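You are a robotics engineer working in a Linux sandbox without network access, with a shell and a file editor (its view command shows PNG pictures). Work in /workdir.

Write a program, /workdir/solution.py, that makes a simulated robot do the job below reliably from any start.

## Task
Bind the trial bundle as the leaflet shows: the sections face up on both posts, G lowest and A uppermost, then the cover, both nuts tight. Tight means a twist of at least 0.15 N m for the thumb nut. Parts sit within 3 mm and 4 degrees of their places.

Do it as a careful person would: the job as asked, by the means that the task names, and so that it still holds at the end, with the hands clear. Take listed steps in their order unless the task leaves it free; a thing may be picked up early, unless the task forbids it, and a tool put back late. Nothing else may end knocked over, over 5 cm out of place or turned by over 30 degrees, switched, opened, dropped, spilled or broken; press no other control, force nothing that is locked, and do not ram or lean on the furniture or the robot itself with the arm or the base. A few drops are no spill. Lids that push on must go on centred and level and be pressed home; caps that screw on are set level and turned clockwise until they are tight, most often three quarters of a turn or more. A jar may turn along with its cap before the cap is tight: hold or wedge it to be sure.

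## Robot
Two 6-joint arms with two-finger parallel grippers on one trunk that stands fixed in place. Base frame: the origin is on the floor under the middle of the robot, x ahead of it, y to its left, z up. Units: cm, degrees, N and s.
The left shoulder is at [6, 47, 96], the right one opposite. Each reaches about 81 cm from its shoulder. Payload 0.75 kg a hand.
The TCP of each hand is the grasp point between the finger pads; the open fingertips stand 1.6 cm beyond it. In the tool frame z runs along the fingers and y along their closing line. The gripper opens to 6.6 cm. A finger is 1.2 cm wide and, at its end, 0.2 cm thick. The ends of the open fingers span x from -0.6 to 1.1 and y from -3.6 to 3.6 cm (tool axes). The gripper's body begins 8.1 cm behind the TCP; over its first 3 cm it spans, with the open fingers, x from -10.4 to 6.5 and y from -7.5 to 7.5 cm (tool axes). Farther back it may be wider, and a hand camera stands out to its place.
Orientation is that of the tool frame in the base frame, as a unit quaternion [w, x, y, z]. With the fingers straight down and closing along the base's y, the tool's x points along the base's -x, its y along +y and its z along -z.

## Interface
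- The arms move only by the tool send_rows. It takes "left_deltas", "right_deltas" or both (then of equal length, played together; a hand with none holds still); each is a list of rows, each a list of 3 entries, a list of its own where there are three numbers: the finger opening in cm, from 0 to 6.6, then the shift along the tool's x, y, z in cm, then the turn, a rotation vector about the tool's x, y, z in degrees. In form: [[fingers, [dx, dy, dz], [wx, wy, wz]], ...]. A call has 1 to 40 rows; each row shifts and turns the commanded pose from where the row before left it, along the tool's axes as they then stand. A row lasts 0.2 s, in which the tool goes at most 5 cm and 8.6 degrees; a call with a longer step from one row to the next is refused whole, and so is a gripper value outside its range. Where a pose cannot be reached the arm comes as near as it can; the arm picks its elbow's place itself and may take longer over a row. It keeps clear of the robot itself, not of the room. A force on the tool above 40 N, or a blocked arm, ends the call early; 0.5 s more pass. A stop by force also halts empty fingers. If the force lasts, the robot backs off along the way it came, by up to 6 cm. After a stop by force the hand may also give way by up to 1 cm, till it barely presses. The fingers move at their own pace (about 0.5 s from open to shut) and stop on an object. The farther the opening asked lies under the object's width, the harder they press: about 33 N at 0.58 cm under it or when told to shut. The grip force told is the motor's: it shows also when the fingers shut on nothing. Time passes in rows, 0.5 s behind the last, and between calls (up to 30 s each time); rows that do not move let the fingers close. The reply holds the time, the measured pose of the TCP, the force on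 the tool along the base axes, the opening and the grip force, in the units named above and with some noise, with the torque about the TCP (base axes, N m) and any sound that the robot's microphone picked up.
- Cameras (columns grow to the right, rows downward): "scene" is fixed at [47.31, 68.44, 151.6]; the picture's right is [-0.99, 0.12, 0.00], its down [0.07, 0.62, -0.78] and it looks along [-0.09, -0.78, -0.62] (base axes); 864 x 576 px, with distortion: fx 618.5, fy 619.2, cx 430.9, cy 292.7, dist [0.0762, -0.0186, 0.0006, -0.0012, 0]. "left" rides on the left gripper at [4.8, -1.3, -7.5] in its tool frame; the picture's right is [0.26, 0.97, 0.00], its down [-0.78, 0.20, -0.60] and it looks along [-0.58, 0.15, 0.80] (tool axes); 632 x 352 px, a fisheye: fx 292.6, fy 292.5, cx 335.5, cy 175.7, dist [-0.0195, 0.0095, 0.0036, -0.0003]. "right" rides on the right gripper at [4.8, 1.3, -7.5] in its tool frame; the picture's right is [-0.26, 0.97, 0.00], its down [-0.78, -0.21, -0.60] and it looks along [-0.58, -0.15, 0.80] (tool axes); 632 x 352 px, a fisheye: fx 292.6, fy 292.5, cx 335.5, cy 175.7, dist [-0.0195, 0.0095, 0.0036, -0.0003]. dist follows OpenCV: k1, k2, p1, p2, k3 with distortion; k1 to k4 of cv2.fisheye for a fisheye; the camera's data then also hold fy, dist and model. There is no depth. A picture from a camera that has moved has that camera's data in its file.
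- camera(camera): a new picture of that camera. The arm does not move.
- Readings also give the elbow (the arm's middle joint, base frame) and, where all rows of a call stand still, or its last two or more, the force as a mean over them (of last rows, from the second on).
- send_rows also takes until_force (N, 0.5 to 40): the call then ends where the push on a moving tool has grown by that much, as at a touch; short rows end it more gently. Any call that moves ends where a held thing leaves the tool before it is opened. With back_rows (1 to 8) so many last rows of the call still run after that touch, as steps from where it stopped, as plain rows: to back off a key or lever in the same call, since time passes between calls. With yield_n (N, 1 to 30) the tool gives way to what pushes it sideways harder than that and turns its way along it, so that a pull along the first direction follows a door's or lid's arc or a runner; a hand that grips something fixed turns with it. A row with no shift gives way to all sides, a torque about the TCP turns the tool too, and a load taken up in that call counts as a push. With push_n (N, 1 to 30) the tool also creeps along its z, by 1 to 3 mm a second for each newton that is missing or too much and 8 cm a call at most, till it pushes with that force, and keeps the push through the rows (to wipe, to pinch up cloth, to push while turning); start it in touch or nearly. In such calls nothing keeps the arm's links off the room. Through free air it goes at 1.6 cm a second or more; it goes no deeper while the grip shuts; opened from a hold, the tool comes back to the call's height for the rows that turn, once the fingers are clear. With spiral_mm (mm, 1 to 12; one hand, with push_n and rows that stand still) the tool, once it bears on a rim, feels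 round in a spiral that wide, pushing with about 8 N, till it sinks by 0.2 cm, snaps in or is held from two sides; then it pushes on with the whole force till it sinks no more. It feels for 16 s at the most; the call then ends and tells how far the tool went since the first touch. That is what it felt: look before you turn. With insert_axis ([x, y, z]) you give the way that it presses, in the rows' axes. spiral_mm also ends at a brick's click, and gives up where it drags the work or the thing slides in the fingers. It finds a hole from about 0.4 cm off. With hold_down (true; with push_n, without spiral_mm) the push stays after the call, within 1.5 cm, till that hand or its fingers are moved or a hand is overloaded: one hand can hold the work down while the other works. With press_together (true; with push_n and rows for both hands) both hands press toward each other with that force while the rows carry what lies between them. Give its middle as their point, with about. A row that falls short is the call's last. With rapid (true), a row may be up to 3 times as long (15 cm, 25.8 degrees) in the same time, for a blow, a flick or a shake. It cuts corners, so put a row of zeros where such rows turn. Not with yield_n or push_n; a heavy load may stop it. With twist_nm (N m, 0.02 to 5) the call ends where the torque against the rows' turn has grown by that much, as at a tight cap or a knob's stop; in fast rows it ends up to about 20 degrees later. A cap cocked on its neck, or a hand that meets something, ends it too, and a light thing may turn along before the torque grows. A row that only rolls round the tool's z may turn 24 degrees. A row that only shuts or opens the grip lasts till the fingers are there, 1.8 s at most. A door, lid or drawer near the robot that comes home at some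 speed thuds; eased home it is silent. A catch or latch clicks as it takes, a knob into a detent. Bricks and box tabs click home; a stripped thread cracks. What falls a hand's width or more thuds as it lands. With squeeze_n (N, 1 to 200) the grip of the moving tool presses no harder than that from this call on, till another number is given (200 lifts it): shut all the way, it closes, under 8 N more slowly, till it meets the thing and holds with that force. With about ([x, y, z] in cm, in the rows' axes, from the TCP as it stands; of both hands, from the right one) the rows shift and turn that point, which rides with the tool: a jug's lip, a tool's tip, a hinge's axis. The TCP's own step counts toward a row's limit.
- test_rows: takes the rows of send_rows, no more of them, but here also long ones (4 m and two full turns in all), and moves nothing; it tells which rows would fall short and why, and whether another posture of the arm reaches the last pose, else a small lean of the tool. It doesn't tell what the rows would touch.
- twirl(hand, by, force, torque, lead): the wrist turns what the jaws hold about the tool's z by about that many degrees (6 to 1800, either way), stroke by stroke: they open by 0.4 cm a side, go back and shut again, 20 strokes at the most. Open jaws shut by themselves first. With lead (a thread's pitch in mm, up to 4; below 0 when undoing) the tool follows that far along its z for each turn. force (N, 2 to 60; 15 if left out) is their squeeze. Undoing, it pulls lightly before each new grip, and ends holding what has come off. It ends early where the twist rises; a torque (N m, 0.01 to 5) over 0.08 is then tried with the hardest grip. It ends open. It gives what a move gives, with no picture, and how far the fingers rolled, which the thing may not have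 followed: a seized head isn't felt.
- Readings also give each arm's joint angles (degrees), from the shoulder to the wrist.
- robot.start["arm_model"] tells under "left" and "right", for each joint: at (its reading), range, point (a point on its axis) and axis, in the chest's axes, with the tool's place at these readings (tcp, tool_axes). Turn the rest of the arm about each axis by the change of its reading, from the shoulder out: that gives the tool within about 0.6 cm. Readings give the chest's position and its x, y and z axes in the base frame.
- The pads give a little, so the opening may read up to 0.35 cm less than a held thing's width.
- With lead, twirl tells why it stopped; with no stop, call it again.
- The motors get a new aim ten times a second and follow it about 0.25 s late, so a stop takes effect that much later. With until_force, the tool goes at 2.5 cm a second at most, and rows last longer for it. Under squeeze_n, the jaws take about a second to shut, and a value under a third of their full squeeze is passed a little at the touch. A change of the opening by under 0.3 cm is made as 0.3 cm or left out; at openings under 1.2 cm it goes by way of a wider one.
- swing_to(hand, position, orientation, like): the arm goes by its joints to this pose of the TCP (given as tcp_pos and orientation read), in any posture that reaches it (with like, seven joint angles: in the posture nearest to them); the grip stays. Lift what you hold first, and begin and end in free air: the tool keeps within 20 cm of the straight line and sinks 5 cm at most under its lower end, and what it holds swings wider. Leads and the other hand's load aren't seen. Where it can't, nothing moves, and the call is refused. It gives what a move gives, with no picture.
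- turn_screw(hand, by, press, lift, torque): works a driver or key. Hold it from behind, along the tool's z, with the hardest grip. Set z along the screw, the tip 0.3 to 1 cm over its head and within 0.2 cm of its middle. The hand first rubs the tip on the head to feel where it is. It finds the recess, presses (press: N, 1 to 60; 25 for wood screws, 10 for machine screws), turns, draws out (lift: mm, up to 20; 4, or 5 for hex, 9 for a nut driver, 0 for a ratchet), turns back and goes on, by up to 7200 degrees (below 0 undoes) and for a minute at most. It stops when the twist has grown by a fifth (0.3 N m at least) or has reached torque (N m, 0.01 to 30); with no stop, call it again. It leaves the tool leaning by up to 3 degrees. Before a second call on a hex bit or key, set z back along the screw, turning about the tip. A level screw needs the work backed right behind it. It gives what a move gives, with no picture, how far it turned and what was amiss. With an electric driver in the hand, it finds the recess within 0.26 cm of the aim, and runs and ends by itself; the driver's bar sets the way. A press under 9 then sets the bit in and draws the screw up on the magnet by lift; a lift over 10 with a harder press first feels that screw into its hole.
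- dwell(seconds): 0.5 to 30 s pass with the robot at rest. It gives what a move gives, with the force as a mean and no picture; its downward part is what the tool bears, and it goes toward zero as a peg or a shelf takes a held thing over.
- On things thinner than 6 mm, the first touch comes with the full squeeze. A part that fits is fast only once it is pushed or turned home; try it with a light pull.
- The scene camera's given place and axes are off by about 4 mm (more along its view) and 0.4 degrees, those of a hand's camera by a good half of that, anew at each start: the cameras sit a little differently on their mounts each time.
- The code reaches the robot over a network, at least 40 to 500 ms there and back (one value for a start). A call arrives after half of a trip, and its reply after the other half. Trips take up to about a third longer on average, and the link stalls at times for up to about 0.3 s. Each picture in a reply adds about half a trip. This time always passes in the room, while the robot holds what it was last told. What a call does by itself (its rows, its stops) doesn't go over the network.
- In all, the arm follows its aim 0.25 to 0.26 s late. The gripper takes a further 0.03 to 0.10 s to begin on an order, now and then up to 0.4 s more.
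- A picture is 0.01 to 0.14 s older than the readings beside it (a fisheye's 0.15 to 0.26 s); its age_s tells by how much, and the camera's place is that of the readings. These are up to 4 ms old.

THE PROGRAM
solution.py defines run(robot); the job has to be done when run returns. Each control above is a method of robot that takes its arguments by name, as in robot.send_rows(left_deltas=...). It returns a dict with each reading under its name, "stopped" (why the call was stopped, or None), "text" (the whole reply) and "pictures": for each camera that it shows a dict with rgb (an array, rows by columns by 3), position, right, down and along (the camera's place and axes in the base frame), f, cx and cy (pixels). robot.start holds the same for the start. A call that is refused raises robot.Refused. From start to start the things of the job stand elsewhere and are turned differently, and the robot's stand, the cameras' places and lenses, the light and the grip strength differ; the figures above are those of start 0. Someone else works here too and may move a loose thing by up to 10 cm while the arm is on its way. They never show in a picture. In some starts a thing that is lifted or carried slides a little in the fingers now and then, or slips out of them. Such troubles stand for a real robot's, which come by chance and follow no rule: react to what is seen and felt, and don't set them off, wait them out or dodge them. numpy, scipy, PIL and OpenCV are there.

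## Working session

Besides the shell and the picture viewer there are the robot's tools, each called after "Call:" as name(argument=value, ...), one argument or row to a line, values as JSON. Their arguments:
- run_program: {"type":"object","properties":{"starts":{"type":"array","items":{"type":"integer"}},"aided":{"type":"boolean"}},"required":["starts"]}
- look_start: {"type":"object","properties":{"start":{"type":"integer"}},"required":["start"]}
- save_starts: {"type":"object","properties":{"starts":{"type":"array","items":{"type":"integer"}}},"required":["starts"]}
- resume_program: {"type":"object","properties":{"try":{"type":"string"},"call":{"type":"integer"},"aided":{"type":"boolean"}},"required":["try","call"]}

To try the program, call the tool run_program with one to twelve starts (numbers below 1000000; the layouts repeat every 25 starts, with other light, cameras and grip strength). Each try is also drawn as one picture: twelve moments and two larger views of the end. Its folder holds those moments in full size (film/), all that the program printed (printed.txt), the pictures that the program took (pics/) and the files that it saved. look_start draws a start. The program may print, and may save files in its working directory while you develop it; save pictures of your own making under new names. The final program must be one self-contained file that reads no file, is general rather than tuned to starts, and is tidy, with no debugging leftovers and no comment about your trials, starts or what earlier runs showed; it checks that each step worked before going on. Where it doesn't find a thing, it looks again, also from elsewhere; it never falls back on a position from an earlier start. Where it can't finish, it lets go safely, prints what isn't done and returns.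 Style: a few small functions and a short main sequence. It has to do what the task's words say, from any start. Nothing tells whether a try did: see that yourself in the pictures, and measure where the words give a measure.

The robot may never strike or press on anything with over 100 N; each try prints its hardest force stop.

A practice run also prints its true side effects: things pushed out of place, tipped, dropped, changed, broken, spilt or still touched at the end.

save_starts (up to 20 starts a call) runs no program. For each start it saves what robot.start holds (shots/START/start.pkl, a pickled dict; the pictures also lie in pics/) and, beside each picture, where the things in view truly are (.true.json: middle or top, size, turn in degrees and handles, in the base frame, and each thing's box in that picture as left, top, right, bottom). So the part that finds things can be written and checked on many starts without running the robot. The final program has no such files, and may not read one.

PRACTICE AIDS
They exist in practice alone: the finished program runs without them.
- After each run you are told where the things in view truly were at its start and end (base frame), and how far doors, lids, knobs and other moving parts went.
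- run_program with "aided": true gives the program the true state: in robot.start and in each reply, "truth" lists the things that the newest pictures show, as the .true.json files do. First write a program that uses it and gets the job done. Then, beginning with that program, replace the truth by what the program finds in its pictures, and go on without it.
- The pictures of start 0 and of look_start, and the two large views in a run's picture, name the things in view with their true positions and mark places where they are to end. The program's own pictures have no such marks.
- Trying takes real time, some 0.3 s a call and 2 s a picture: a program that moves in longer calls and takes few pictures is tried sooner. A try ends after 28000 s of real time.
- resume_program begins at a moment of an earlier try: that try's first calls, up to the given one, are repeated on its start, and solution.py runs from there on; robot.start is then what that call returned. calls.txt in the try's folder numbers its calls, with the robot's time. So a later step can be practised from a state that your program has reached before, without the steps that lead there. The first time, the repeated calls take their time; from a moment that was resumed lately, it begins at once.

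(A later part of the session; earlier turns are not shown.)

```bash
cd /workdir; cat src/00_head.py src/10_space.py src/20_things.py src/30_vision.py
```

```text
"""Bind the trial bundle: seven sections and the cover onto two posts, then both thumb nuts."""
from contextlib import suppress
from copy import copy
from itertools import combinations, permutations, product

import cv2
import numpy as np
from scipy.linalg import block_diag
from scipy.optimize import least_squares, linear_sum_assignment
from scipy.sparse.csgraph import dijkstra
from scipy.spatial import ConvexHull
from scipy.spatial.transform import Rotation
LOG = []  # dbg

# ---------------------------------------------------------------- poses (4 x 4, cm and degrees)

inv, norm = np.linalg.inv, np.linalg.norm
X, Y, Z = np.eye(3)


def pose(axes=np.eye(3), at=(0, 0, 0)):
    result = np.tile(np.eye(4), np.broadcast_shapes(np.shape(axes)[:-2], np.shape(at)[:-1]) + (1, 1))
    result[..., :3, :3], result[..., :3, 3] = axes, at
    return result


def shift(x=0., y=0., z=0.):
    return pose(at=np.stack(np.broadcast_arrays(x, y, z), -1))


def turn(x=0., y=0., z=0.):
    vector = np.stack(np.broadcast_arrays(x, y, z), -1).astype(float)
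    axes = Rotation.from_rotvec(np.nan_to_num(vector).reshape(-1, 3), degrees=True).as_matrix()
    return pose(axes.reshape(vector.shape + (3,)))


def twist(step):
    """A pose as its shift and its rotation vector."""
    return np.concatenate([step[..., :3, 3], Rotation.from_matrix(step[..., :3, :3]).as_rotvec(degrees=True)], -1)


def untwist(six):
    six = np.moveaxis(six, -1, 0)
    return shift(*six[:3]) @ turn(*six[3:])


def between(start, end, count):
    return start @ untwist(np.linspace(0, twist(inv(start) @ end), count + 1)[1:])


def place(frame, points):
    points = np.asarray(points, float)
    moved = points.reshape(-1, 3) @ frame[..., :3, :3].swapaxes(-1, -2) + frame[..., None, :3, 3]
    return moved.reshape(frame.shape[:-2] + points.shape)


def unit(vectors):
    return vectors / (norm(vectors, axis=-1, keepdims=True) + 1e-12)


def grid(*ranges):
    return np.stack(np.meshgrid(*ranges, indexing="ij"), -1).reshape(-1, len(ranges)).astype(float)


def spread(limit, step):
    return np.arange(-int(limit / step), int(limit / step) + 1) * step


class Solid:
    """The convex hull of some corners, with points along its edges."""

    def __init__(self, corners):
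        self.planes = np.unique(ConvexHull(corners).equations.round(5), axis=0)
        on = abs(corners @ self.planes[:, :3].T + self.planes[:, 3]) < .01
        self.points = np.concatenate([corners] + [
            np.linspace(corners[i], corners[j], 2 + int(norm(corners[i] - corners[j]) / 3))[1:-1]
            for i, j in combinations(range(len(corners)), 2) if (on[i] & on[j]).sum() > 1])

    def hides(self, eye, points):
        outside = self.planes[:, :3] @ eye + self.planes[:, 3] + .02
        rate = (points - eye) @ self.planes[:, :3].T + 1e-12
        cut = -outside / rate
        return np.where(rate < 0, cut, 0).max(-1).clip(0) < np.where(rate > 0, cut, 1).min(-1).clip(None, 1)


def box(xs, ys, zs):
    return Solid(grid(xs, ys, zs))


def outline(solids):
    return np.concatenate([solid.points for solid in solids])


# ---------------------------------------------------------------- the things' shapes

TABLE, BOARD = 74., 80.2  # heights of the table and of the back board's face
POSTS, POST_TOP = np.array([[0., -4., 0.], [0., 4., 0.]]), 5.25
NUT_RADIUS, NUT_HEIGHT, DISC = 1.135, 1.3, .85  # the last is the height of the disc's middle
ON_HEAD, ON_RIM = shift(z=NUT_HEIGHT) @ turn(y=180), shift(-DISC, 0, NUT_RADIUS) @ turn(y=90)
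STACK = [  # from below: name, paint, thickness, place of the tab
    ("section G", "grey", .4, -9), ("section F", "pink", .6, -6), ("section E", "blue", .6, -3),
    ("section D", "green", .6, 0), ("section C", "yellow", .7, 3), ("section B", "orange", .4, 6),
    ("section A", "red", .5, 9), ("cover", "purple", .2, None)]


def edge(start, end, outward, facing=Z, beyond=(0, 0, 0), spacing=.4):
    """Marks along a line where paint ends. Each holds its point, the line's way, the way out of the paint,
    the painted face's normal and that of a face beyond which has the same paint."""
    start, end = np.array(start, float), np.array(end, float)
    count = max(1, int(norm(end - start) / spacing))
    points = start + (end - start) * (np.arange(count)[:, None] + .5) / count
    return np.array([[point, unit(end - start), outward, facing, beyond] for point in points])


def window(xs, ys):
    """Marks round a rectangle that is left out of the paint."""
    return np.concatenate([edge((x, ys[0] + .3, 0), (x, ys[1] - .3, 0), side * X) for x, side in zip(xs, (1, -1))] +
                          [edge((xs[0] + .3, y, 0), (xs[1] - .3, y, 0), side * Y) for y, side in zip(ys, (1, -1))])


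def ring(centre, radius, sign, count=12):
    ways = turn(z=np.arange(count) * 360 / count)[:, :3, 0]
    return np.array([[centre + radius * way, np.cross(Z, way), sign * way, Z, 0 * Z] for way in ways])


def box_edges(*spans):
    """Marks on the long edges of a painted box, once for either face that meets there."""
    axes, marks = np.eye(3), []
    for (i, j, k), a, b in product(permutations(range(3)), (0, 1), (0, 1)):
        start, end = np.zeros(3), np.zeros(3)
        start[[i, j, k]] = spans[i][a], spans[j][b], spans[k][0]
        end[[i, j, k]] = spans[i][a], spans[j][b], spans[k][1]
        if norm(end - start) > .5:
            marks.append(edge(start, end, (2 * a - 1) * axes[i], (2 * b - 1) * axes[j], (2 * a - 1) * axes[i]))
    return np.concatenate(marks)


class Body:
    """A rigid thing: its solids, its pose, its paint and the marks where that ends."""

    def __init__(self, solids, frame=np.eye(4), paint=None, marks=np.zeros((0, 5, 3))):
        self.solids, self.pose, self.paint, self.marks = solids, frame, paint, marks

    def marks_for(self, eye):
        """The marks that show from a point given in the body's frame."""
        sight = unit(eye - self.marks[:, 0])
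        return self.marks[((sight * self.marks[:, 3]).sum(-1) > .08) & ((sight * self.marks[:, 4]).sum(-1) <= .08)]


class Plate(Body):
    """A section or a board. The origin is on its face between the holes; x runs from the tab edge to the holes."""

    def __init__(self, name, paint, thickness, tab, label=True):
        self.name, self.thickness, self.label = name, thickness, label
        self.front, self.back, side, sheet = (-13.9, 1.5, 10.8, .2) if tab is None else (-13.6, 1.2, 10.5, .08)
        spans = (self.front, self.back), (-side, side)
        solids, marks = [box(*spans, (-thickness, 0))], [box_edges(*spans, (-sheet, 0))]
        if tab is not None:
            solids.append(box((self.front - 1.4, self.front + .1), (tab - 1.5, tab + 1.5), (-sheet - .1, .1)))
        if label:
            marks += [window((-11, -4.4) if tab is None else (-10.72, -5.71), (-7, 7))]
            marks += [ring(hole, .32, -1) for hole in POSTS]
        super().__init__(solids, paint=paint, marks=np.concatenate(marks))

    def marks_for(self, eye):
        marks = super().marks_for(eye)
        return marks[unit(eye - marks[:, 0])[:, 2] > .1]


class Round(Body):
    """Upright brass cylinders, known by their outline against whatever lies behind them."""

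    def __init__(self, centres, radius, bottom, top):
        self.centres, self.radius, self.bottom, self.top = centres, radius, bottom, top
        rim = ring(0, radius, 1)[:, 0]
        super().__init__([Solid(np.r_[centre + rim + bottom * Z, centre + rim + top * Z]) for centre in centres])

    def marks_for(self, eye):
        marks = []
        for centre in self.centres:
            side = unit(np.cross(Z, eye - centre))
            for way in side, -side:
                foot = centre + self.radius * way
                marks.append(edge(foot + self.bottom * Z, foot + self.top * Z, way, spacing=.2))
            for height in self.bottom, self.top:
                rim = ring(centre + height * Z, self.radius, 1, 12 + int(20 * self.radius))
                near = ((eye - rim[:, 0]) * rim[:, 2]).sum(-1) > 0
                marks.append(rim[near != ((eye[2] > height) == (height == self.top))])
        return np.concatenate(marks)


class Nut(Body):
    """A thumb nut: a disc with a dark bore, on a short hub. The origin is in the middle of the hub's underside."""
    disc, hub = Round([0 * Z], NUT_RADIUS, .43, NUT_HEIGHT - .03), Round([0 * Z], .75, .02, .43)
    bore = ring(NUT_HEIGHT * Z, .25, 1)
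    bore = np.r_[bore, ring(0 * Z, .25, 1) * [1, 1, -1]]

    def __init__(self, frame):
        super().__init__(self.disc.solids + self.hub.solids, frame)

    @property
    def foot(self):
        """The place on the ground under the disc's middle."""
        return shift(*place(self.pose, DISC * Z)[:2], place(self.pose, outline(self.solids))[:, 2].min() - .02)

    def marks_for(self, eye):
        marks = [self.bore[(unit(eye - self.bore[:, 0]) * self.bore[:, 3]).sum(-1) > .3]]
        for part, other in permutations((self.disc, self.hub)):
            rim = part.marks_for(eye)
            marks.append(rim[~other.solids[0].hides(eye, 2 * (rim[:, 0] - .1 * rim[:, 2]) - eye)])
        return np.concatenate(marks)


def wooden_jig():
    """The jig's platform, lip and fences. The origin is between the posts, on the back board."""
    spans = [((-14.39, 2.36), (-11.67, 11.67), (-1.48, -.28)), ((-14.42, -14.), (-11.2, 11.2), (-.28, .05)),
             ((1.63, 2.35), (-11.68, 11.68), (-.28, .7)), ((-6.13, 1.63), (10.93, 11.68), (-.28, .7)),
             ((-6.13, 1.63), (-11.68, -10.93), (-.28, .7))]
    return Body([box(*span) for span in spans], paint="wood", marks=np.concatenate([box_edges(*s) for s in spans]))


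# ---------------------------------------------------------------- pictures

PAINTS = {  # each in shade and in light, against the table's grey
    "white": [(1., 1., 1.), (1.3, 1.3, 1.3)],
    "grey": [(.48, .46, .45), (.58, .58, .57), (.75, .75, .74)],
    "black": [(.15, .15, .15), (.33, .33, .33)],
    "wood": [(.5, .37, .22), (.95, .77, .48), (1.2, 1.06, .84)],
    "purple": [(.27, .14, .28), (.55, .32, .58), (.72, .5, .78)],
    "red": [(.7, .24, .22), (1., .45, .42)],
    "orange": [(.95, .58, .23), (1.08, .75, .35), (1.25, .88, .48)],
    "yellow": [(.7, .54, .22), (.85, .7, .26), (1.2, 1.1, .5)],
    "green": [(.42, .7, .4), (.65, .97, .68)],
    "blue": [(.28, .43, .64), (.5, .72, 1.)],
    "pink": [(1.05, .76, .88), (1.25, 1.03, 1.18)]}


def tint(rgb):
    """Colours as two chroma values and a lightness that counts for little."""
    light = rgb.mean(-1) + .06
    return np.stack([(rgb[..., 0] - rgb[..., 1]) / light,
                     .6 * (rgb[..., 0] + rgb[..., 1] - 2 * rgb[..., 2]) / light, .3 * np.log(light)], -1)


def sample(image, pixels):
    flat = np.nan_to_num(pixels).reshape(-1, pixels.shape[-2], 2).clip(-9, 9999).astype(np.float32)
    parts = [cv2.remap(image, flat[i:i + 30000], None, cv2.INTER_LINEAR, borderMode=cv2.BORDER_REPLICATE)
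             for i in range(0, len(flat), 30000)]
    return np.concatenate(parts).reshape(pixels.shape[:-1] + image.shape[2:])


class View:
    """A picture, its lens, and the pose of its camera."""

    def __init__(self, picture, fingers=()):
        axes = np.array([picture["right"], picture["down"], picture["along"]]).T
        self.pose = pose(Rotation.from_matrix(axes).as_matrix(), picture["position"])
        self.lens, self.fingers = picture, fingers
        rgb = picture["rgb"].astype(np.float32) + 1
        red, green, blue = rgb[::4, ::4].reshape(-1, 3).T
        plain = (abs((red + blue) / green - 2) < .16) & (abs(blue / red - .88) < .2) & (green > 90)
        self.rgb = rgb / np.median(np.c_[red, green, blue][plain], axis=0) if plain.sum() > 50 else rgb / 170
        self.tint = tint(cv2.GaussianBlur(self.rgb, (0, 0), .7))
        self.paints, self.shares = dict(PAINTS), {}

    def project(self, points):
        x, y, z = np.moveaxis(place(inv(self.pose), points), -1, 0)
        k = self.lens["dist"]
        if self.lens["model"] == "fisheye":
            radius = np.hypot(x, y) + 1e-9
            angle = np.arctan2(radius, z).clip(None, 1.5)
            scale = angle * np.polyval([*k[3::-1], 1], angle ** 2) / radius
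            u, v = x * scale, y * scale
        else:
            x, y = (x / z.clip(1e-3)).clip(-1.5, 1.5), (y / z.clip(1e-3)).clip(-1.5, 1.5)
            r2 = x * x + y * y
            scale = np.polyval([k[4], k[1], k[0], 1], r2)
            u = x * scale + 2 * k[2] * x * y + k[3] * (r2 + 2 * x * x)
            v = y * scale + 2 * k[3] * x * y + k[2] * (r2 + 2 * y * y)
        return np.stack([self.lens["f"] * u + self.lens["cx"], self.lens["fy"] * v + self.lens["cy"]], -1)

    def holds(self, pixels):
        size = np.array(self.rgb.shape[1::-1])
        inside = ((pixels > 4) & (pixels < size - 5)).all(-1)
        if self.lens["model"] == "fisheye":
            inside &= norm(pixels - [self.lens["cx"], self.lens["cy"]], axis=-1) < 1.05 * self.lens["f"]
        return inside

    def clear(self, points, bodies):
        """Which points these bodies don't hide."""
        clear = np.ones(len(points), bool)
        for body in bodies:
            back = inv(body.pose)
            eye, local = place(back, self.pose[:3, 3]), place(back, points)
            for solid in body.solids:
                clear[clear] = ~solid.hides(eye, local[clear])
        return clear

    def sees(self, points, bodies):
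        return self.holds(self.project(points)) & self.clear(points, [*bodies, Body(self.fingers, self.pose)])

    def adapt(self, plate, bodies):
        """Add a plate's paint and its label's white, as the light falls on them here, to the known shades."""
        face = grid(np.arange(-13, 1), spread(9, 1.5), [.05])
        on_label = (abs(face[:, 0] + 8.2) < 2.5) & (abs(face[:, 1]) < 7) & plate.label
        for paint, part in (plate.paint, ~on_label), ("white", on_label):
            points = place(plate.pose, face[part])
            points = points[self.sees(points, [plate, *bodies])]
            if len(points) > 12:
                shade = np.median(sample(self.rgb, self.project(points)), axis=0)
                self.paints[paint], self.shares = [*self.paints[paint], shade], {}

    def marks(self, body, bodies):
        """The body's marks in sight: their points, their pixels and the way out of the paint in the picture."""
        marks = body.marks_for(place(inv(body.pose), self.pose[:3, 3]))
        marks = marks[self.sees(place(body.pose, marks[:, 0]), bodies)]
        pixels, along, outward = (self.project(place(body.pose, marks[:, 0] + step))
                                  for step in (0, .05 * marks[:, 1], .05 * marks[:, 2]))
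        normal = unit(along - pixels)[:, ::-1] * [1, -1]
        return place(body.pose, marks[:, 0]), pixels, normal * np.sign(((outward - pixels) * normal).sum(-1))[:, None]

    def share(self, paint):
        """For each pixel, how likely it is to show that paint."""
        if not self.shares:
            odds = {name: sum((.003 + cv2.transform(np.square(self.tint - shade), np.ones((1, 3)))) ** -2
                              for shade in tint(np.float32(shades))) for name, shades in self.paints.items()}
            total = sum(odds.values())
            self.shares = {name: (value / total).astype(np.float32) for name, value in odds.items()}
        return self.shares[paint]


def crossings(view, body, bodies, reach):
    """Where the picture shows the body's paint end, near each mark: points, normals, misses in pixels, weights."""
    points, pixels, normal = view.marks(body, bodies)
    if not len(points):
        return points, normal, np.zeros(0), np.zeros(0)
    steps = np.arange(-reach - 2, reach + 2.1, .5)
    line = pixels[:, None] + normal[:, None] * steps[:, None]
    rgb = np.mean([sample(view.rgb, line + side * normal[:, None, ::-1] * [1, -1]) for side in (-1, 0, 1)], axis=0)
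    if body.paint:
        share = sample(view.share(body.paint), line)
    else:
        share = ((norm(tint(rgb) - tint(rgb[:, -2:-1]), axis=-1) - .08) / .3).clip(0, 1)
    slope = norm(rgb[:, 2:] - rgb[:, :-2], axis=-1)
    peak = (slope[:, 3:-3] >= slope[:, 2:-4]) & (slope[:, 3:-3] >= slope[:, 4:-2])
    score = peak * (slope[:, 3:-3] / .06).clip(0, 1) * (share[:, :-8] - share[:, 8:]).clip(0)
    best = (score / (1 + (steps[4:-4] / reach) ** 2)).argmax(1)
    rows = np.arange(len(best))
    window = slope[rows[:, None], best[:, None] + np.arange(1, 6)]
    window = (window - .5 * window[:, 2:3]).clip(0) + 1e-9
    miss = steps[best + 4] + window @ np.linspace(-1, 1, 5) / window.sum(1)
    return points, normal, miss, (score[rows, best] / .4).clip(0, 1) * (score[rows, best] > .1)


def leverage(view, points, normal, frame):
    """Pixels along the normals that the points go for each cm and degree that they move with the frame."""
    pixels = view.project(points)
    push = np.stack([((view.project(points + .01 * axis) - pixels) * normal).sum(-1) / .01
                     for axis in frame[:3, :3].T], -1)
    return np.c_[push, np.radians(np.cross(place(inv(frame), points), push))]


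def within(shifts, turns, pivot=(0, 0, 0)):
    """How firmly a pose is believed that may be off by so many cm and degrees, at and about a point of its own."""
    rows = np.eye(6)
    rows[:3, 3:] = np.radians(np.cross(pivot, np.eye(3)))
    rows /= np.r_[np.ones(3) * shifts, np.ones(3) * turns][:, None]
    return rows.T @ rows


def fit(view, shown, free, others=(), reaches=(10, 10, 8, 6, 4, 3, 2, 2)):
    """Move what is free (bodies or the view, each with how firmly its pose is believed) till the shown bodies'
    marks lie on the picture's edges. Gives, for each shown body, how many marks met an edge and how many it shows."""
    expected, trust = [thing.pose for thing in free], block_diag(*free.values())
    for reach in reaches:
        matrix, met = trust.copy(), []
        vector = trust @ np.concatenate([twist(inv(thing.pose) @ first) for thing, first in zip(free, expected)])
        for body in shown:
            points, normal, miss, weight = crossings(view, body, [*shown, *others], reach)
            met.append([np.sum((weight > 0) & (abs(miss) < 1.2)), len(miss)])
            weight = .3 * weight / (1 + (4 * miss / reach) ** 2) * (2 / reach) ** 2
            rows = np.hstack([leverage(view, points, normal, thing.pose) * ((thing is body) - (thing is view))
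                              for thing in free])
            matrix += rows.T @ (rows * weight[:, None])
            vector += rows.T @ (miss * weight)
        covariance = inv(matrix)
        for i, (thing, step) in enumerate(zip(free, (covariance @ vector).reshape(-1, 6))):
            thing.pose, thing.scatter = thing.pose @ untwist(step), covariance[6 * i:6 * i + 6, 6 * i:6 * i + 6]
    return np.array(met)


def matched(met, least, share=.5):
    found, shown = met.reshape(-1, 2).sum(0)
    return found >= max(least, share * shown)


def contrast(view, body, frames, others, width, count=50):
    """For the body at each of these poses near its own: how well its paint ends where its marks are."""
    marks = body.marks_for(place(inv(body.pose), view.pose[:3, 3]))
    marks = marks[view.clear(place(body.pose, marks[:, 0]), others)]
    marks = marks[::len(marks) // count + 1]
    if not len(marks):
        return np.zeros(len(frames))
    inner, outer = (view.project(place(frames, marks[:, 0] + side * marks[:, 2])) for side in (-width, width))
    share = view.share(body.paint)
    return ((sample(share, inner) - sample(share, outer)) * view.holds(outer)).mean(-1)


def about(frame, *ranges):
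    """Motions in the room: each combination of these shifts (x, y, z) and turns (x, y, z) in the frame's axes."""
    return frame @ untwist(grid(*ranges)) @ inv(frame)


def search(view, bodies, motions, others=(), width=.5):
    """The motion after which the bodies match the picture best, and how well they then do."""
    score = np.mean([contrast(view, body, motions @ body.pose, [*bodies, *others], width)
                     for body in bodies if body.paint], axis=0)
    return motions[score.argmax()], score.max()
```

```bash
cd /workdir; cat src/40_arm.py src/50_room.py
```

```text
# ---------------------------------------------------------------- the arms

UPPER_ARM, FOREARM, HAND = (5.955, 30.), 30., 20.
LOWEST, HIGHEST = np.array([-120, -70, 16, -171, 12, -171]), np.array([120, 69.5, 165, 171, 116, 171])
# How far friction and sag leave each joint from its aim, going down and going up.
LAG = np.array([[.17, 2.3, .8, .17, .2, .2], [-.2, .12, -.25, -.15, -.3, -.15]])
# The doubt about each joint's zero, about the shoulder's pose and about the camera's mount.
ARM_DOUBT = np.array([2.5, 1.5, 1.5, 4, 2, 3, 3, 3, .15, .1, .1, .4, .2, .2, .2, .25, .25, .25])
EMPTY = .07  # fingers that have shut on nothing are nearer than this
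FINGER = np.concatenate([grid((-.6, .9), (0, .3), [1.6]), grid((-1.2, 1.75), (0, 2.9), [-2.6]),
                         grid((-1.8, 2.1), (0, 3.6), [-4.2]), grid((-2, 2.3), (0, 3.6), [-8.1])])
LINKS = [[box((-2.5, 8), (-3.5, 3.5), (8, 33))], [box((0, 32), (-3.2, 3.2), (-3, 3))],
         [box((-2.2, 2.3), (-7.5, 7.5), (-10.6, -8.1)), box((-3.3, 3.3), (-3.5, 3.5), (-21, -10)),
          box((-10.6, -3), (-2.6, 2.6), (-15, -9.2)),
          Solid(np.r_[grid((2.6, 5.4), (-2.4, 2.4), [-6.9]), grid((2.6, 6.5), (-2.4, 2.4), (-9.2, -10.6))])]]


class Unfinished(Exception):
    """A step that can't be done."""


class Dropped(Unfinished):
    """What a hand carried has left it."""


def fingers(width, frame=np.eye(4)):
    return [Solid(place(frame, FINGER * [1, sign, 1] + sign * width / 2 * Y)) for sign in (-1, 1)]


def gripper(width):
    return LINKS[2] + fingers(width)


def links(base, side, joints):
    """The poses of the upper arm, the forearm and the tool."""
    waist, shoulder, elbow, roll, bend, spin = np.moveaxis(joints, -1, 0)
    upper = base @ turn(z=side * waist) @ turn(y=shoulder)
    fore = upper @ shift(UPPER_ARM[0], 0, UPPER_ARM[1]) @ turn(y=elbow - 90) @ turn(x=side * roll)
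    return upper, fore, fore @ shift(FOREARM) @ turn(y=bend + 90) @ turn(z=side * spin) @ shift(z=HAND)


def joints_for(base, side, tools):
    """The joints that give these tool poses; out of reach the elbow comes out straight."""
    tools = inv(base) @ tools
    x, y, z = np.moveaxis(tools[..., :3, 3] - HAND * tools[..., :3, 2], -1, 0)
    upper, crook = np.hypot(*UPPER_ARM), np.arctan2(*UPPER_ARM)
    reach = norm([x, y, z], axis=0)
    at_shoulder = np.arccos(np.clip((upper ** 2 + reach ** 2 - FOREARM ** 2) / (2 * upper * reach), -1, 1))
    at_elbow = np.arccos(np.clip((reach ** 2 - upper ** 2 - FOREARM ** 2) / (2 * upper * FOREARM), -1, 1))
    waist, shoulder, elbow = np.degrees([np.arctan2(y, x), np.arctan2(np.hypot(x, y), z) - at_shoulder - crook,
                                         at_elbow + crook])
    rest = inv(turn(z=waist) @ turn(y=shoulder + elbow - 90)) @ tools @ turn(y=-90)
    roll, bend, spin = np.degrees([np.arctan2(rest[..., 1, 0], -rest[..., 2, 0]), np.arccos(rest[..., 0, 0].clip(-1, 1)),
                                   np.arctan2(rest[..., 0, 1], rest[..., 0, 2])])
    return np.stack([side * waist, shoulder, elbow, side * roll, bend, side * spin], -1)


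class Arm:
    """One arm. Its joints and its tool pose are the true ones, as far as its camera has shown the readings' errors."""

    def __init__(self, robot, hand):
        self.robot, self.hand, self.side = robot, hand, 1 if hand == "right" else -1
        model, chest = robot.start["arm_model"][hand], np.round(robot.start["chest position"], 1)
        self.shoulder = shift(*(chest + model["point"][1]))
        self.errors, self.sightings, self.sag = np.zeros(18), [], np.zeros(6)
        self.held, self.in_hand, self.opening = None, np.eye(4), 6.6
        self.take_in(robot.start)
        self.aim, self.mount = self.told, inv(self.told) @ View(robot.start["pictures"][hand]).pose

    def take_in(self, reply):
        w, *xyz = reply[self.hand + "_orientation"]
        self.told = pose(Rotation.from_quat([*xyz, w]).as_matrix(), reply[self.hand + "_tcp_pos"])
        self.width, self.reply = reply[self.hand + "_gripper_width"], reply
        if self.held:
            self.held.pose = self.tool @ self.in_hand

    @property
    def joints(self):
        return joints_for(self.shoulder, self.side, self.told) + self.errors[:6]

    @property
    def tool(self):
        return self.links(self.joints)[2]

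    @property
    def base(self):
        return self.shoulder @ untwist(self.errors[6:12])

    def links(self, joints):
        return links(self.base, self.side, joints)

    def solve(self, tools):
        return joints_for(self.base, self.side, tools)

    def strain(self, joints):
        """A cost that grows toward the joints' limits and is infinite beyond them."""
        room = np.minimum(joints - self.errors[:6] - LOWEST, HIGHEST - joints + self.errors[:6])
        return np.where(room > 0, np.exp(-room.clip(0) / 8), np.inf).sum(-1)

    def camera(self, read, errors):
        tool = links(self.shoulder @ untwist(errors[6:12]), self.side, read + errors[:6])[2]
        return tool @ self.mount @ untwist(errors[12:])

    def bodies(self):
        upper, fore, tool = self.links(self.joints)
        return [Body(LINKS[0], upper), Body(LINKS[1], fore), Body(gripper(self.width), tool)]

    def view(self, reply):
        return View(reply["pictures"][self.hand], fingers(self.width, inv(self.mount)))

    def look(self):
        """A new picture from the hand's camera, at the pose where that is believed to be."""
        self.take_in(self.robot.dwell(seconds=.5))
        view = self.view(self.robot.camera(camera=self.hand))
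        view.read = joints_for(self.shoulder, self.side, view.pose @ inv(self.mount))
        view.pose = self.camera(view.read, self.errors)
        return view

    def calibrate(self, view):
        """Learn from one more picture whose true pose was found."""
        scatter = view.scatter + np.diag(np.repeat([.06, .12], 3) ** 2)
        self.sightings.append((view.read, inv(view.pose), inv(np.linalg.cholesky(scatter))))
        self.fit_errors()

    def fit_errors(self):
        read, back, weight = map(np.array, zip(*self.sightings))

        def misses(errors):
            miss = weight @ twist(back @ self.camera(read, errors))[..., None]
            return np.r_[miss.ravel(), errors / ARM_DOUBT]

        self.errors = least_squares(misses, self.errors, loss="soft_l1", f_scale=2, max_nfev=12).x

    def aim_for(self, joints, way=0):
        """The pose to command for these joints, when each comes down (-1), comes up (1) or rests (0)."""
        lag = self.sag + (LAG[0] * (1 - way) + LAG[1] * (1 + way)) / 2
        return links(self.shoulder, self.side, joints - self.errors[:6] - lag)[2]

    def resume(self):
        """Make the commanded pose known again: rows only shift it, and stops and contacts do so too."""
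        aim = self.aim_for(self.joints)
        x, y, z, w = Rotation.from_matrix(aim[:3, :3]).as_quat().tolist()
        with suppress(self.robot.Refused):
            self.take_in(self.robot.swing_to(hand=self.hand, position=aim[:3, 3].tolist(), orientation=[w, x, y, z]))
            self.aim = aim

    def send(self, aims, **options):
        poses = [self.aim]
        for aim in aims:
            step = twist(inv(poses[-1]) @ aim)
            poses.extend(between(poses[-1], aim, 1 + int(max(norm(step[:3]) / 4.9, norm(step[3:]) / 8.5))))
        steps, self.aim = twist(inv(poses[:-1]) @ poses[1:]), poses[-1]
        for first in range(0, len(steps), 40):
            rows = [[float(self.opening), step[:3].tolist(), step[3:].tolist()] for step in steps[first:first + 40]]
            self.take_in(self.robot.send_rows(**{self.hand + "_deltas": rows}, **options))
            self.halt = self.reply["stopped"] or "out of reach" * ("out of reach" in self.reply["text"])
            print("lag", joints_for(self.shoulder, self.side, self.told) - joints_for(self.shoulder, self.side, self.aim))
            if self.halt or "push_n" in options:
                self.aim = self.told
            if self.held and self.width < EMPTY:
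                self.held = None
                raise Dropped(f"the {self.hand} hand has lost its load")
            if self.halt:
                break
        return not self.halt

    def rub_down(self, force):
        """Push straight down, and feel round in a spiral till the tool sinks."""
        self.send([self.aim] * 2, push_n=force, spiral_mm=4, insert_axis=(-self.told[2, :3]).tolist())

    def grip(self, opening, squeeze=200):
        if opening != self.opening:
            self.opening = opening
            self.send([self.aim_for(self.joints)] * 2, squeeze_n=squeeze)

    def follow(self, path, pace=1., way=None, **options):
        """Drive the joints through a path, each aimed past its goal by its lag; tell whether nothing stopped them."""
        path = np.vstack([self.joints, path])
        fine = np.vstack([path[:1]] + [np.linspace(a, b, 2 + int(abs(b - a).max() / 2))[1:] for a, b in zip(path, path[1:])])
        tools = self.links(fine)[2]
        steps = twist(inv(tools[:-1]) @ tools[1:])
        clock = np.r_[0, np.maximum(norm(steps[:, :3], axis=1) / 3.5, norm(steps[:, 3:], axis=1) / 6.5).cumsum() / pace]
        ticks = np.linspace(0, clock[-1], 2 + int(clock[-1]))
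        marks = np.array([np.interp(ticks, clock, column) for column in fine.T]).T
        trend, aims = np.zeros(6), []
        for before, mark in zip(marks, marks[1:]):
            trend = (.8 * trend + (mark - before) / .1).clip(-1, 1)
            aims.append(self.aim_for(mark, trend if way is None else way))
        return self.send(aims, **options)

    def glide(self, tool, pace=.5):
        """Move the tool straight to a pose; go on when it's only stopped by parting from what it has let go."""
        step = twist(inv(self.tool) @ tool)
        self.follow(self.solve(between(self.tool, tool, 1 + int(norm(step[:3]) + norm(step[3:]) / 3))), pace)
        if "left the tool" in self.halt:
            self.glide(tool, pace)

    def settle(self, tool, tolerance, onward=-Z, point=(0, 0, 0)):
        """Bring a point of the tool exactly to its place. At each try all joints come from 2 cm behind, the way
        that they turn when the tool goes on, so that their lags repeat and can be learnt."""
        self.resume()
        goal = self.solve(tool)
        run_up = 2 * (self.solve(shift(*onward) @ tool) - goal)
        way = np.copysign(1, run_up)
        for _ in range(4):
            self.follow([goal - way * np.maximum(abs(run_up), [.5, 1, 1.2, .8, .8, .8])], .5, -way)
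            self.follow([goal], .13, way)
            miss = place(self.tool, point) - place(tool, point)
            print("settle", miss)
            if self.halt:
                break
            self.sag = (self.sag + .8 * (self.joints - goal)).clip(-1, 1)
            if norm(miss - .5 * (miss @ onward) * onward) < tolerance:
                break

    def close_in(self, tool, standoff, tolerance=.2):
        """Line the open fingers up while they are clear of a thing, then move them straight round it.
        Give how far they end from their place."""
        self.settle(tool @ shift(z=-standoff), tolerance, tool[:3, 2])
        self.glide(tool, .15)
        print("closed", twist(inv(tool) @ self.tool)[:3])
        return norm((self.tool - tool)[:3, 3])


# ---------------------------------------------------------------- the room and the ways through it

PARKED = np.array([0, -35, 95, 0, 100, 0.])
WORK_AREA = shift(50, -15, BOARD)  # the middle of the part of the table that is searched
UPRIGHT = pose(np.array([-Z, -X, Y]).T)  # a plate standing on its hole edge and facing along y


class Sorter(Body):
    """Four slots in a row along y, which is also the way that the plates face."""

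    def __init__(self, frame, plates):
        super().__init__([box((-8, 8), (-10, 10), (0, 5))], frame)
        self.plates, self.aside = list(plates), np.zeros(3)
        for plate, y in zip(plates, (np.arange(4) - 1.5) * 5.5):
            plate.pose = frame @ shift(0, y + plate.thickness / 2, 1.4 + plate.back) @ UPRIGHT

    def move(self, motion):
        for body in self, *self.plates:
            body.pose = motion @ body.pose

    def hull(self):
        if not self.plates:
            return self
        points = np.concatenate([place(inv(self.pose) @ plate.pose, outline(plate.solids)) for plate in self.plates])
        return Body(self.solids + [box(*np.c_[points.min(0) - .3, points.max(0) + .3])], self.pose)


class Room:
    """What is known of the things, and the two arms among them."""

    def __init__(self, robot):
        self.robot, self.left, self.right = robot, Arm(robot, "left"), Arm(robot, "right")
        self.jig, self.posts = wooden_jig(), Round(POSTS, .25, 0, POST_TOP - .17)
        self.plates, self.stack = [Plate(*entry) for entry in STACK], [Plate("back board", "purple", .2, None, False)]
        self.sorters, self.bound = [], []
        self.table = Body([box((10, 120), (-120, 120), (0, TABLE))])
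        self.stand = Body([box((-40, 18), (-90, 90), (78, 83.3))])
        self.unseen = [Body([box((20, 120), (-120, 120), (0, 92))])]
        self.put_jig(WORK_AREA)

    def put_jig(self, frame):
        self.jig.pose = self.posts.pose = self.stack[0].pose = frame

    @property
    def height(self):
        return sum(plate.thickness for plate in self.stack[1:])

    def other(self, arm):
        return self.left if arm is self.right else self.right

    def furniture(self):
        """The table, the robot's stand, and the leaflet somewhere behind the jig."""
        leaflet = Solid(np.r_[grid((4.5, 36), (-32, 32), [-6]), grid((17, 36), (-32, 32), [21])])
        return [self.table, self.stand, Body([leaflet], self.jig.pose)]

    def bundle(self):
        """The jig on its runners, with all that lies on it."""
        pile = np.r_[grid((-13.9, 1.6), (-10.9, 10.9), (-1, self.height)), grid([-15.1], (-10.5, -7.5), [0]),
                     grid([-15.1], (7.5, 10.5), [max(0, self.height - .2)])]
        return Body([box((-12, 1), (-9.7, 9.7), (-6.2, -1.5)), box((-14.4, 2.4), (-11.7, 11.7), (-1.5, .7)), Solid(pile),
                     *(box((-.3, .3), (y - .3, y + .3), (0, POST_TOP)) for y in POSTS[:, 1])], self.jig.pose)

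    def obstacles(self, arm):
        other, sorters = self.other(arm), [sorter.hull() for sorter in self.sorters]
        return [*self.furniture(), *other.bodies(), *filter(None, [other.held]), self.bundle(), *sorters, *self.bound, *self.unseen]

    def screens(self, arm=None):
        """All that may hide something from that arm's camera."""
        bodies = [self.jig, *self.stack[-1:], *self.sorters, *(plate for sorter in self.sorters for plate in sorter.plates)]
        for each in self.left, self.right:
            bodies += [*filter(None, [each.held]), *(each.bodies() if each is not arm else [])]
        return bodies


def gaps(arm, joints, obstacles, width=None):
    """For each posture, how far the arm and its load stay from each obstacle."""
    load = [place(arm.in_hand, outline(arm.held.solids))] if arm.held else []
    parts = outline(LINKS[0]), outline(LINKS[1]), np.concatenate([outline(gripper(width or arm.width)), *load])
    points = np.concatenate([place(*pair) for pair in zip(arm.links(np.reshape(joints, (-1, 6))), parts)], axis=1)
    return distances(points, obstacles)


def distances(points, obstacles):
    """From each set of points to each obstacle."""
    flat = np.r_[points.reshape(-1, 3).T, np.ones((1, points[..., 0].size))].astype(np.float32)
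    return np.stack([np.min([(np.float32(solid.planes @ inv(body.pose)) @ flat).max(0).reshape(points.shape[:-1]).min(-1)
                             for solid in body.solids], axis=0) for body in obstacles], -1)


def route(arm, goal, obstacles, margin):
    """A short path of joints to the goal, searched among random postures. Only near its ends may the margin shrink."""
    ends, random = np.array([arm.joints, goal]), np.random.default_rng(int(9 * margin))
    at_ends = gaps(arm, ends, obstacles)

    def clear(joints):
        away = abs(joints[:, None] - ends).max(-1)[..., None]
        return (gaps(arm, joints, obstacles) > np.minimum(margin, (at_ends - .3 + margin / 40 * away).min(1))).all(-1)

    def passable(a, b):
        return clear(np.linspace(a, b, 3 + int(abs(b - a).max() / 2.5))).all()

    if passable(*ends):
        return ends[1:]
    nearby = shift(*(random.normal([-3, 0, 8], 6, (120, 1, 3)).T)).reshape(-1, 1, 4, 4) @ arm.links(ends)[2]
    anywhere = ends[0] + random.random((250, 1)) * (goal - ends[0]) + random.normal([0, -12, -5, 0, 0, 0], 20, (250, 6))
    nodes = np.r_[arm.solve(nearby).reshape(-1, 6), anywhere]
    nodes = nodes[np.isfinite(arm.strain(nodes))]
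    nodes = np.r_[ends, nodes[clear(nodes)]]
    lengths, checked = 4 + norm((nodes[:, None] - nodes) * [1, 1, 1, .4, .5, .3], axis=-1) ** 1.1, set()
    for _ in range(600):
        before, path = dijkstra(lengths, indices=1, return_predecessors=True)[1], [0]
        while before[path[-1]] >= 0:
            path.append(before[path[-1]])
        if path[-1] != 1:
            break
        for pair in zip(path, path[1:]):
            if pair not in checked and not passable(*nodes[list(pair)]):
                lengths[pair] = lengths[pair[::-1]] = 0
                break
            checked.add(pair)
        else:
            return nodes[path[1:]]
    if margin > 1:
        return route(arm, goal, obstacles, margin / 2)
    raise Unfinished(f"the {arm.hand} arm finds no free way")


def travel(room, arm, goal):
    arm.resume()
    arm.sag = arm.sag * np.exp(-norm(goal - arm.joints) / 30)
    if not arm.follow(route(arm, goal, room.obstacles(arm), 3), .7 if arm.held else 1.):
        raise Unfinished(f"the {arm.hand} arm was stopped on its way: {arm.halt}")


def park(room, arm):
    if abs(arm.joints - PARKED).max() > 10:
        travel(room, arm, PARKED)


def viewpoint(room, arm, bodies, nearest, shun=(), obstacles=(), margin=4., screens=(), way=-Z, cone=90):
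    """The posture from which the arm's camera tells most about these bodies, away from those to be shunned.
    It looks the given way, give or take so many degrees."""
    random, count = np.random.default_rng(len(shun)), 30000
    centre = np.mean([place(body.pose, solid.points).mean(0) for body in bodies for solid in body.solids[:2]], axis=0)
    along = unit(random.normal(way, cone / 75, (count, 3)))
    right = unit(np.cross(along, random.normal(size=(count, 3))))
    ranges = np.linspace(nearest, nearest + 24, count)[:, None]
    cameras = pose(np.stack([right, np.cross(along, right), along], -1), centre - along * ranges)
    cameras = cameras @ turn(x=random.uniform(-16, -4, count))
    joints = arm.solve(cameras @ inv(arm.mount))
    keep, blocking = [], [*room.obstacles(arm), *obstacles]
    for part in np.array_split(np.flatnonzero((arm.strain(joints) < 1.1) & (along @ way > np.cos(np.radians(cone)))), 12):
        if len(part) and len(keep) < 150:
            keep.extend(part[gaps(arm, joints[part], blocking).min(-1) > margin][:50])
    if not keep:
        raise Unfinished(f"the {arm.hand} camera can't be brought into view")
    view, screens, worth = arm.view(room.robot.start), [*bodies, *screens], []
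    for view.pose, posture in zip(cameras[keep], joints[keep]):
        rows = [leverage(view, *view.marks(body, screens)[::2], body.pose) for body in bodies]
        told = np.mean([np.linalg.slogdet(part.T @ part + np.eye(6))[1] for part in rows])
        near = sum(np.exp(-norm(posture - other) / 40) for other in shun)
        worth.append(told - 12 * near - 2 * arm.strain(posture) - norm(posture - arm.joints) / 100)
    return joints[keep[np.argmax(worth)]]
```

```bash
cd /workdir; cat src/60_survey.py src/90_main.py; cat dev/nl3.py dev/sol_main.py dev/final.py
```

```text
# ---------------------------------------------------------------- finding the things

def register(room, view, limit, others=()):
    """Find a camera's true pose from the jig in its picture, up to so many degrees from where it is believed."""
    top = room.stack[-1]
    motions = about(view.pose, [0], [0], [-1, 0, 1], *[spread(limit, .7)] * 2, spread(.8 * limit, 2))
    view.pose = inv(search(view, [room.jig, top], motions, others)[0]) @ view.pose
    view.adapt(top, [room.jig, *others])
    free = {view: within(1.5, 3), top: within((.05, .05, .02), .2)}
    return matched(fit(view, [room.jig, top, room.posts], free, others, (12, 12, 8, 8, 6, 6, 4, 3, 2)), 80)


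def find_jig(room):
    """Find roughly where the jig is: with the fixed camera, or else with the hands' cameras from several places."""
    motions, tried = about(WORK_AREA, spread(22, .8), spread(40, .8), [0], [0], [0], spread(12, 4)), []
    for arm in None, *[room.right, room.left] * 3:
        if arm:
            park(room, room.other(arm))
            tried.append(viewpoint(room, arm, [room.jig], 34, tried, margin=6, cone=30))
            travel(room, arm, tried[-1])
        view = arm.look() if arm else View(room.robot.camera(camera="scene")["pictures"]["scene"])
        room.put_jig(search(view, [room.jig, *room.stack], motions, width=.6)[0] @ WORK_AREA)
        if register(room, view, 1.5, room.screens(arm)):
            return
        room.put_jig(WORK_AREA)
    raise Unfinished("the jig is not in sight")


def calibrate(room, arm, views=3):
    """Learn the errors of an arm's readings from pictures of the jig, taken in unlike postures."""
    park(room, room.other(arm))
    tried = []
    while len(arm.sightings) < views:
        if len(tried) > views + 3:
            raise Unfinished(f"the {arm.hand} camera doesn't find the jig")
        tried.append(viewpoint(room, arm, [room.jig], 26, tried, margin=3 if arm.sightings else 6))
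        travel(room, arm, tried[-1])
        view = arm.look()
        if register(room, view, 4 if len(arm.sightings) > 1 else 10):
            arm.calibrate(view)


def anchor(room):
    """Correct the jig's place, so that the shoulders come out where they are on the robot."""
    arms = room.left, room.right
    left, right = (arm.base[:2, 3] for arm in arms)
    middle = np.mean([arm.shoulder[:2, 3] for arm in arms], axis=0)
    motion = shift(*middle) @ turn(z=np.degrees(np.arctan2(*left - right))) @ shift(*-(left + right) / 2)
    room.put_jig(motion @ room.jig.pose)
    print("anchor", twist(motion), twist(room.jig.pose))
    for arm in arms:
        arm.sightings = [(read, back @ inv(motion), weight) for read, back, weight in arm.sightings]
        arm.errors[6:12] = twist(inv(arm.shoulder) @ motion @ arm.base)
        arm.fit_errors()


def spot_sorter(view, centre, plates):
    """The row of four of these plates, somewhere round a point, that matches the picture best. If only three
    show, the fourth is taken to be the nearest, seen edge on."""
    along, across, best = spread(18, 1.5), spread(24, .5), (-1,)
    shifts = shift(*grid(along, across).T)
    toward = view.pose[:3, 3] - centre
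    for yaw in np.degrees(np.arctan2(-toward[0], toward[1])) + spread(75, 5):
        frame, scores = shift(*centre) @ turn(z=yaw), []
        neighbour = Body([box((-20, 20), (.1, .2), (0, 11))], frame)
        for plate in plates:
            plate.pose = frame @ shift(0, plate.thickness / 2, 1.4 + plate.back) @ UPRIGHT
            scores.append(contrast(view, plate, frame @ shifts @ inv(frame) @ plate.pose, [plate, neighbour], .8, 24))
        scores = np.reshape(scores, (len(plates), len(along), len(across)))
        rows = np.stack([scores[..., 11 * slot:len(across) - 33 + 11 * slot] for slot in range(4)])
        total = rows.max(1).clip(.15).sum(0) + .005 * across[:-33]
        i, j = np.unravel_index(total.argmax(), total.shape)
        if total[i, j] > best[0]:
            best = total[i, j], frame @ shift(along[i], across[j] + 8.25), rows[..., i, j]
    return Sorter(best[1], [plates[k] for k in linear_sum_assignment(-best[2])[1]])


def fit_sorter(view, sorter, limit):
    """Bring a sorter and its plates to where the picture shows them, up to so many cm from where they were."""
    plates, believed = sorter.plates, view.pose
    for reach, step in [(limit, .15 + limit / 14), (.9, .3)] if limit > 1 else []:
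        motions = about(sorter.pose, spread(reach, 2 * step), spread(reach, step), [0], [0], [0], spread(3 * reach, 5 * step))
        sorter.move(search(view, plates, motions, [sorter], step + .1)[0])
    for plate in plates:
        view.adapt(plate, [sorter, *plates])
    doubt = within(.4, .7, place(inv(view.pose), sorter.pose[:3, 3] + 12 * Z))
    met = fit(view, plates, {view: doubt}, [sorter])
    if matched(met, 30):
        sorter.move(believed @ inv(view.pose))
    return met


def shows_all(view, sorter):
    """Fit a sorter to a picture; tell whether that shows each of its plates in its slot and in its own paint."""
    def paint(shade):
        return min(STACK, key=lambda entry: norm(tint(np.array(PAINTS[entry[1]])) - tint(np.array(shade)), axis=1).min())[1]

    mets = fit_sorter(view, sorter, 2)
    return matched(mets, 100, .6) and all(found > 17 and paint(view.paints[plate.paint][-1]) == plate.paint
                                          for found, plate in zip(mets[:, 0], sorter.plates))


def front_view(room, sorter, reach, tried, margin=4):
    """A picture of a sorter from its front, by the arm that it faces, in a posture not tried yet."""
    arm = room.left if sorter.pose[1, 1] > 0 else room.right
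    park(room, room.other(arm))
    arm.grip(6.6)
    way = unit(-sorter.pose[:3, 1] - Z)
    tried.append(viewpoint(room, arm, sorter.plates, reach, tried[-2:], margin=margin, way=way, cone=20))
    travel(room, arm, tried[-1])
    return arm.look()


def find_sorters(room):
    """Look on either side of the jig till every plate has been found in a sorter."""
    missing, tried = list(room.plates), []
    for x, y in (-8, 30), (-8, -30), (-16, 26), (-16, -26), (0, 26), (0, -26), (-8, 40), (-8, -40):
        centre = place(room.jig.pose, [x, y, TABLE - BOARD])
        if not missing or any(norm(sorter.pose[:3, 3] - centre) < 25 for sorter in room.sorters):
            continue
        sorter = Sorter(shift(*centre) @ turn(z=180 * (y > 0)), missing[:4])
        for reach in 40, 34:
            view = front_view(room, sorter, reach, tried)
            sorter = spot_sorter(view, sorter.pose[:3, 3], missing)
            if shows_all(view, sorter):
                room.sorters.append(sorter)
                missing = [plate for plate in missing if plate not in sorter.plates]
                break
    if missing:
        raise Unfinished("not found: " + ", ".join(plate.name for plate in missing))
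    room.unseen = []


def survey(room):
    for arm in room.left, room.right:
        arm.resume()
        arm.glide(shift(z=max(0, 108 - arm.tool[2, 3])) @ arm.tool, 1)
    for arm in room.right, room.left:
        park(room, arm)
    find_jig(room)
    for arm in room.left, room.right:
        calibrate(room, arm)
    anchor(room)
    find_sorters(room)


# ---------------------------------------------------------------- the job

def let_go(room, arm):
    """Lower what the hand still holds till it rests on something, and draw the hand back."""
    with suppress(Unfinished):
        if arm.held:
            arm.follow(arm.solve(between(arm.tool, shift(z=TABLE - arm.tool[2, 3]) @ arm.tool, 12)), .15, until_force=12)
            arm.glide(shift(z=1.5) @ arm.tool)
    arm.held = None
    arm.grip(max(arm.opening, NUT_OPENING))
    arm.glide(arm.tool @ APPROACH[-1, 0])
    with suppress(Unfinished):
        park(room, arm)


def run(robot):
    room = Room(robot)
    try:
        survey(room)
        for plate in room.plates:
            lay(room, plate)
        park(room, room.left)
        for post in POSTS:
            bind(room, room.jig.pose @ shift(*post + POST_TOP * Z))
        for sorter in room.sorters:
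            if sorter.aside.any():
                slide(room, sorter, -sorter.aside)
        print("The bundle is bound.")
    except (Unfinished, robot.Refused) as reason:
        left_over = [plate.name for plate in room.plates if plate not in room.stack] + ["a nut"] * (2 - len(room.bound))
        print(f"Stopped, as {reason}. Not in place: {', '.join(left_over)}.")
    for arm in room.right, room.left:
        with suppress(robot.Refused):
            let_go(room, arm)
"""stance classification on saved looks"""
import os; os.environ['OMP_NUM_THREADS']=os.environ['OPENBLAS_NUM_THREADS']='1'
import sys; sys.path.insert(0,'/workdir/dev')
from rig import *
from multiprocessing import Pool
core.print=lambda *a:None
def one(a):
    d,n,f,T=a; room,arm,view,truth=relook(f'{d}/look{n:03d}.pkl'); O=[]
    if f=='find_nut' and register(room,ex:=copy(view),3,room.bound): view=ex
    for nut in spot_nuts(room,view)[:4]:
        t=min(T,key=lambda t:norm(t[0]-nut.pose[:3,3]),default=None); tilt=t[1] if t and norm(t[0]-nut.pose[:3,3])<2.5 else -1
        screens=[room.bundle(), room.stand, *room.sorters]; R=[]
        near=shift(*grid(*[(0, -.4, .4, -.8, .8)] * 2).T); n9=shift(*grid(*[(0, -.5, .5)] * 2).T)
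        for starts in near,near@ON_HEAD,(n9[:,None]@turn(z=np.arange(0,360,30))@ON_RIM).reshape(-1,4,4):
            r=[]
            for s in starts:
                e=Nut(nut.pose@s); A=block_diag(*[e.pose[:3,:3]]*2); doubt=A.T@within((.6,.6,.15),(.5,.5,.5+10*(abs(s[2,2])<.5)))@A
                r.append((*fit(view,[e],{e:doubt},screens,(8,6,4,3,2,2))[0],e.pose))
            R.append(r)
        O.append((d[5:],n,f[0],tilt,R))
    return O
if __name__=='__main__':
    J=[a for a in pickle.load(open('/tmp/nl1.pkl','rb')) if a[2] in('find_nut','pick_nut') and (a[0][5:8]>='048' or any(t[1]>40 for t in a[3]))]
    print(len(J)); R=sum(Pool(2).map(one,J,1),[]); pickle.dump(R,open('/tmp/nl3.pkl','wb'))
import sys; sys.path.insert(0,'/workdir/dev')
import os; os.environ['OMP_NUM_THREADS']=os.environ['OPENBLAS_NUM_THREADS']='1'
from rig import *
def run(robot):
    room=begin(robot)
    try:
        survey(room); save(room,'survey')
        for plate in room.plates:
            lay(room,plate); save(room,plate.name[-1])
        park(room,room.left)
        for i,post in enumerate(POSTS):
            bind(room,room.jig.pose@shift(*(post+POST_TOP*Z))); save(room,f'n{i}')
        for sorter in room.sorters:
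            if sorter.aside.any(): slide(room, sorter, -sorter.aside)
        print('DONE')
    except Exception as e:
        log(traceback.format_exc()); print('FAIL',room.robot.n,repr(e),'<'.join(f.name for f in traceback.extract_tb(e.__traceback__)[::-1][:6]))
        for c in 'scene','left','right': room.robot.camera(camera=c)
    for arm in room.right,room.left: let_go(room,arm)
"""strip the debug lines -> /workdir/final.py"""
import re
L=[l for l in open('/workdir/dev/core.py') if not re.match(r'\s*(print\("[a-z]+",|LOG\.)',l) and not l.rstrip().endswith('# dbg')]
s=re.sub(r'\n{4,}','\n\n\n',''.join(L)).rstrip()+'\n'
open('/workdir/final.py','w').write(s); compile(s,'final','exec'); print(len(s.splitlines()),'lines;',[l.strip()[:30] for l in s.splitlines() if 'print' in l or 'LOG' in l])
```

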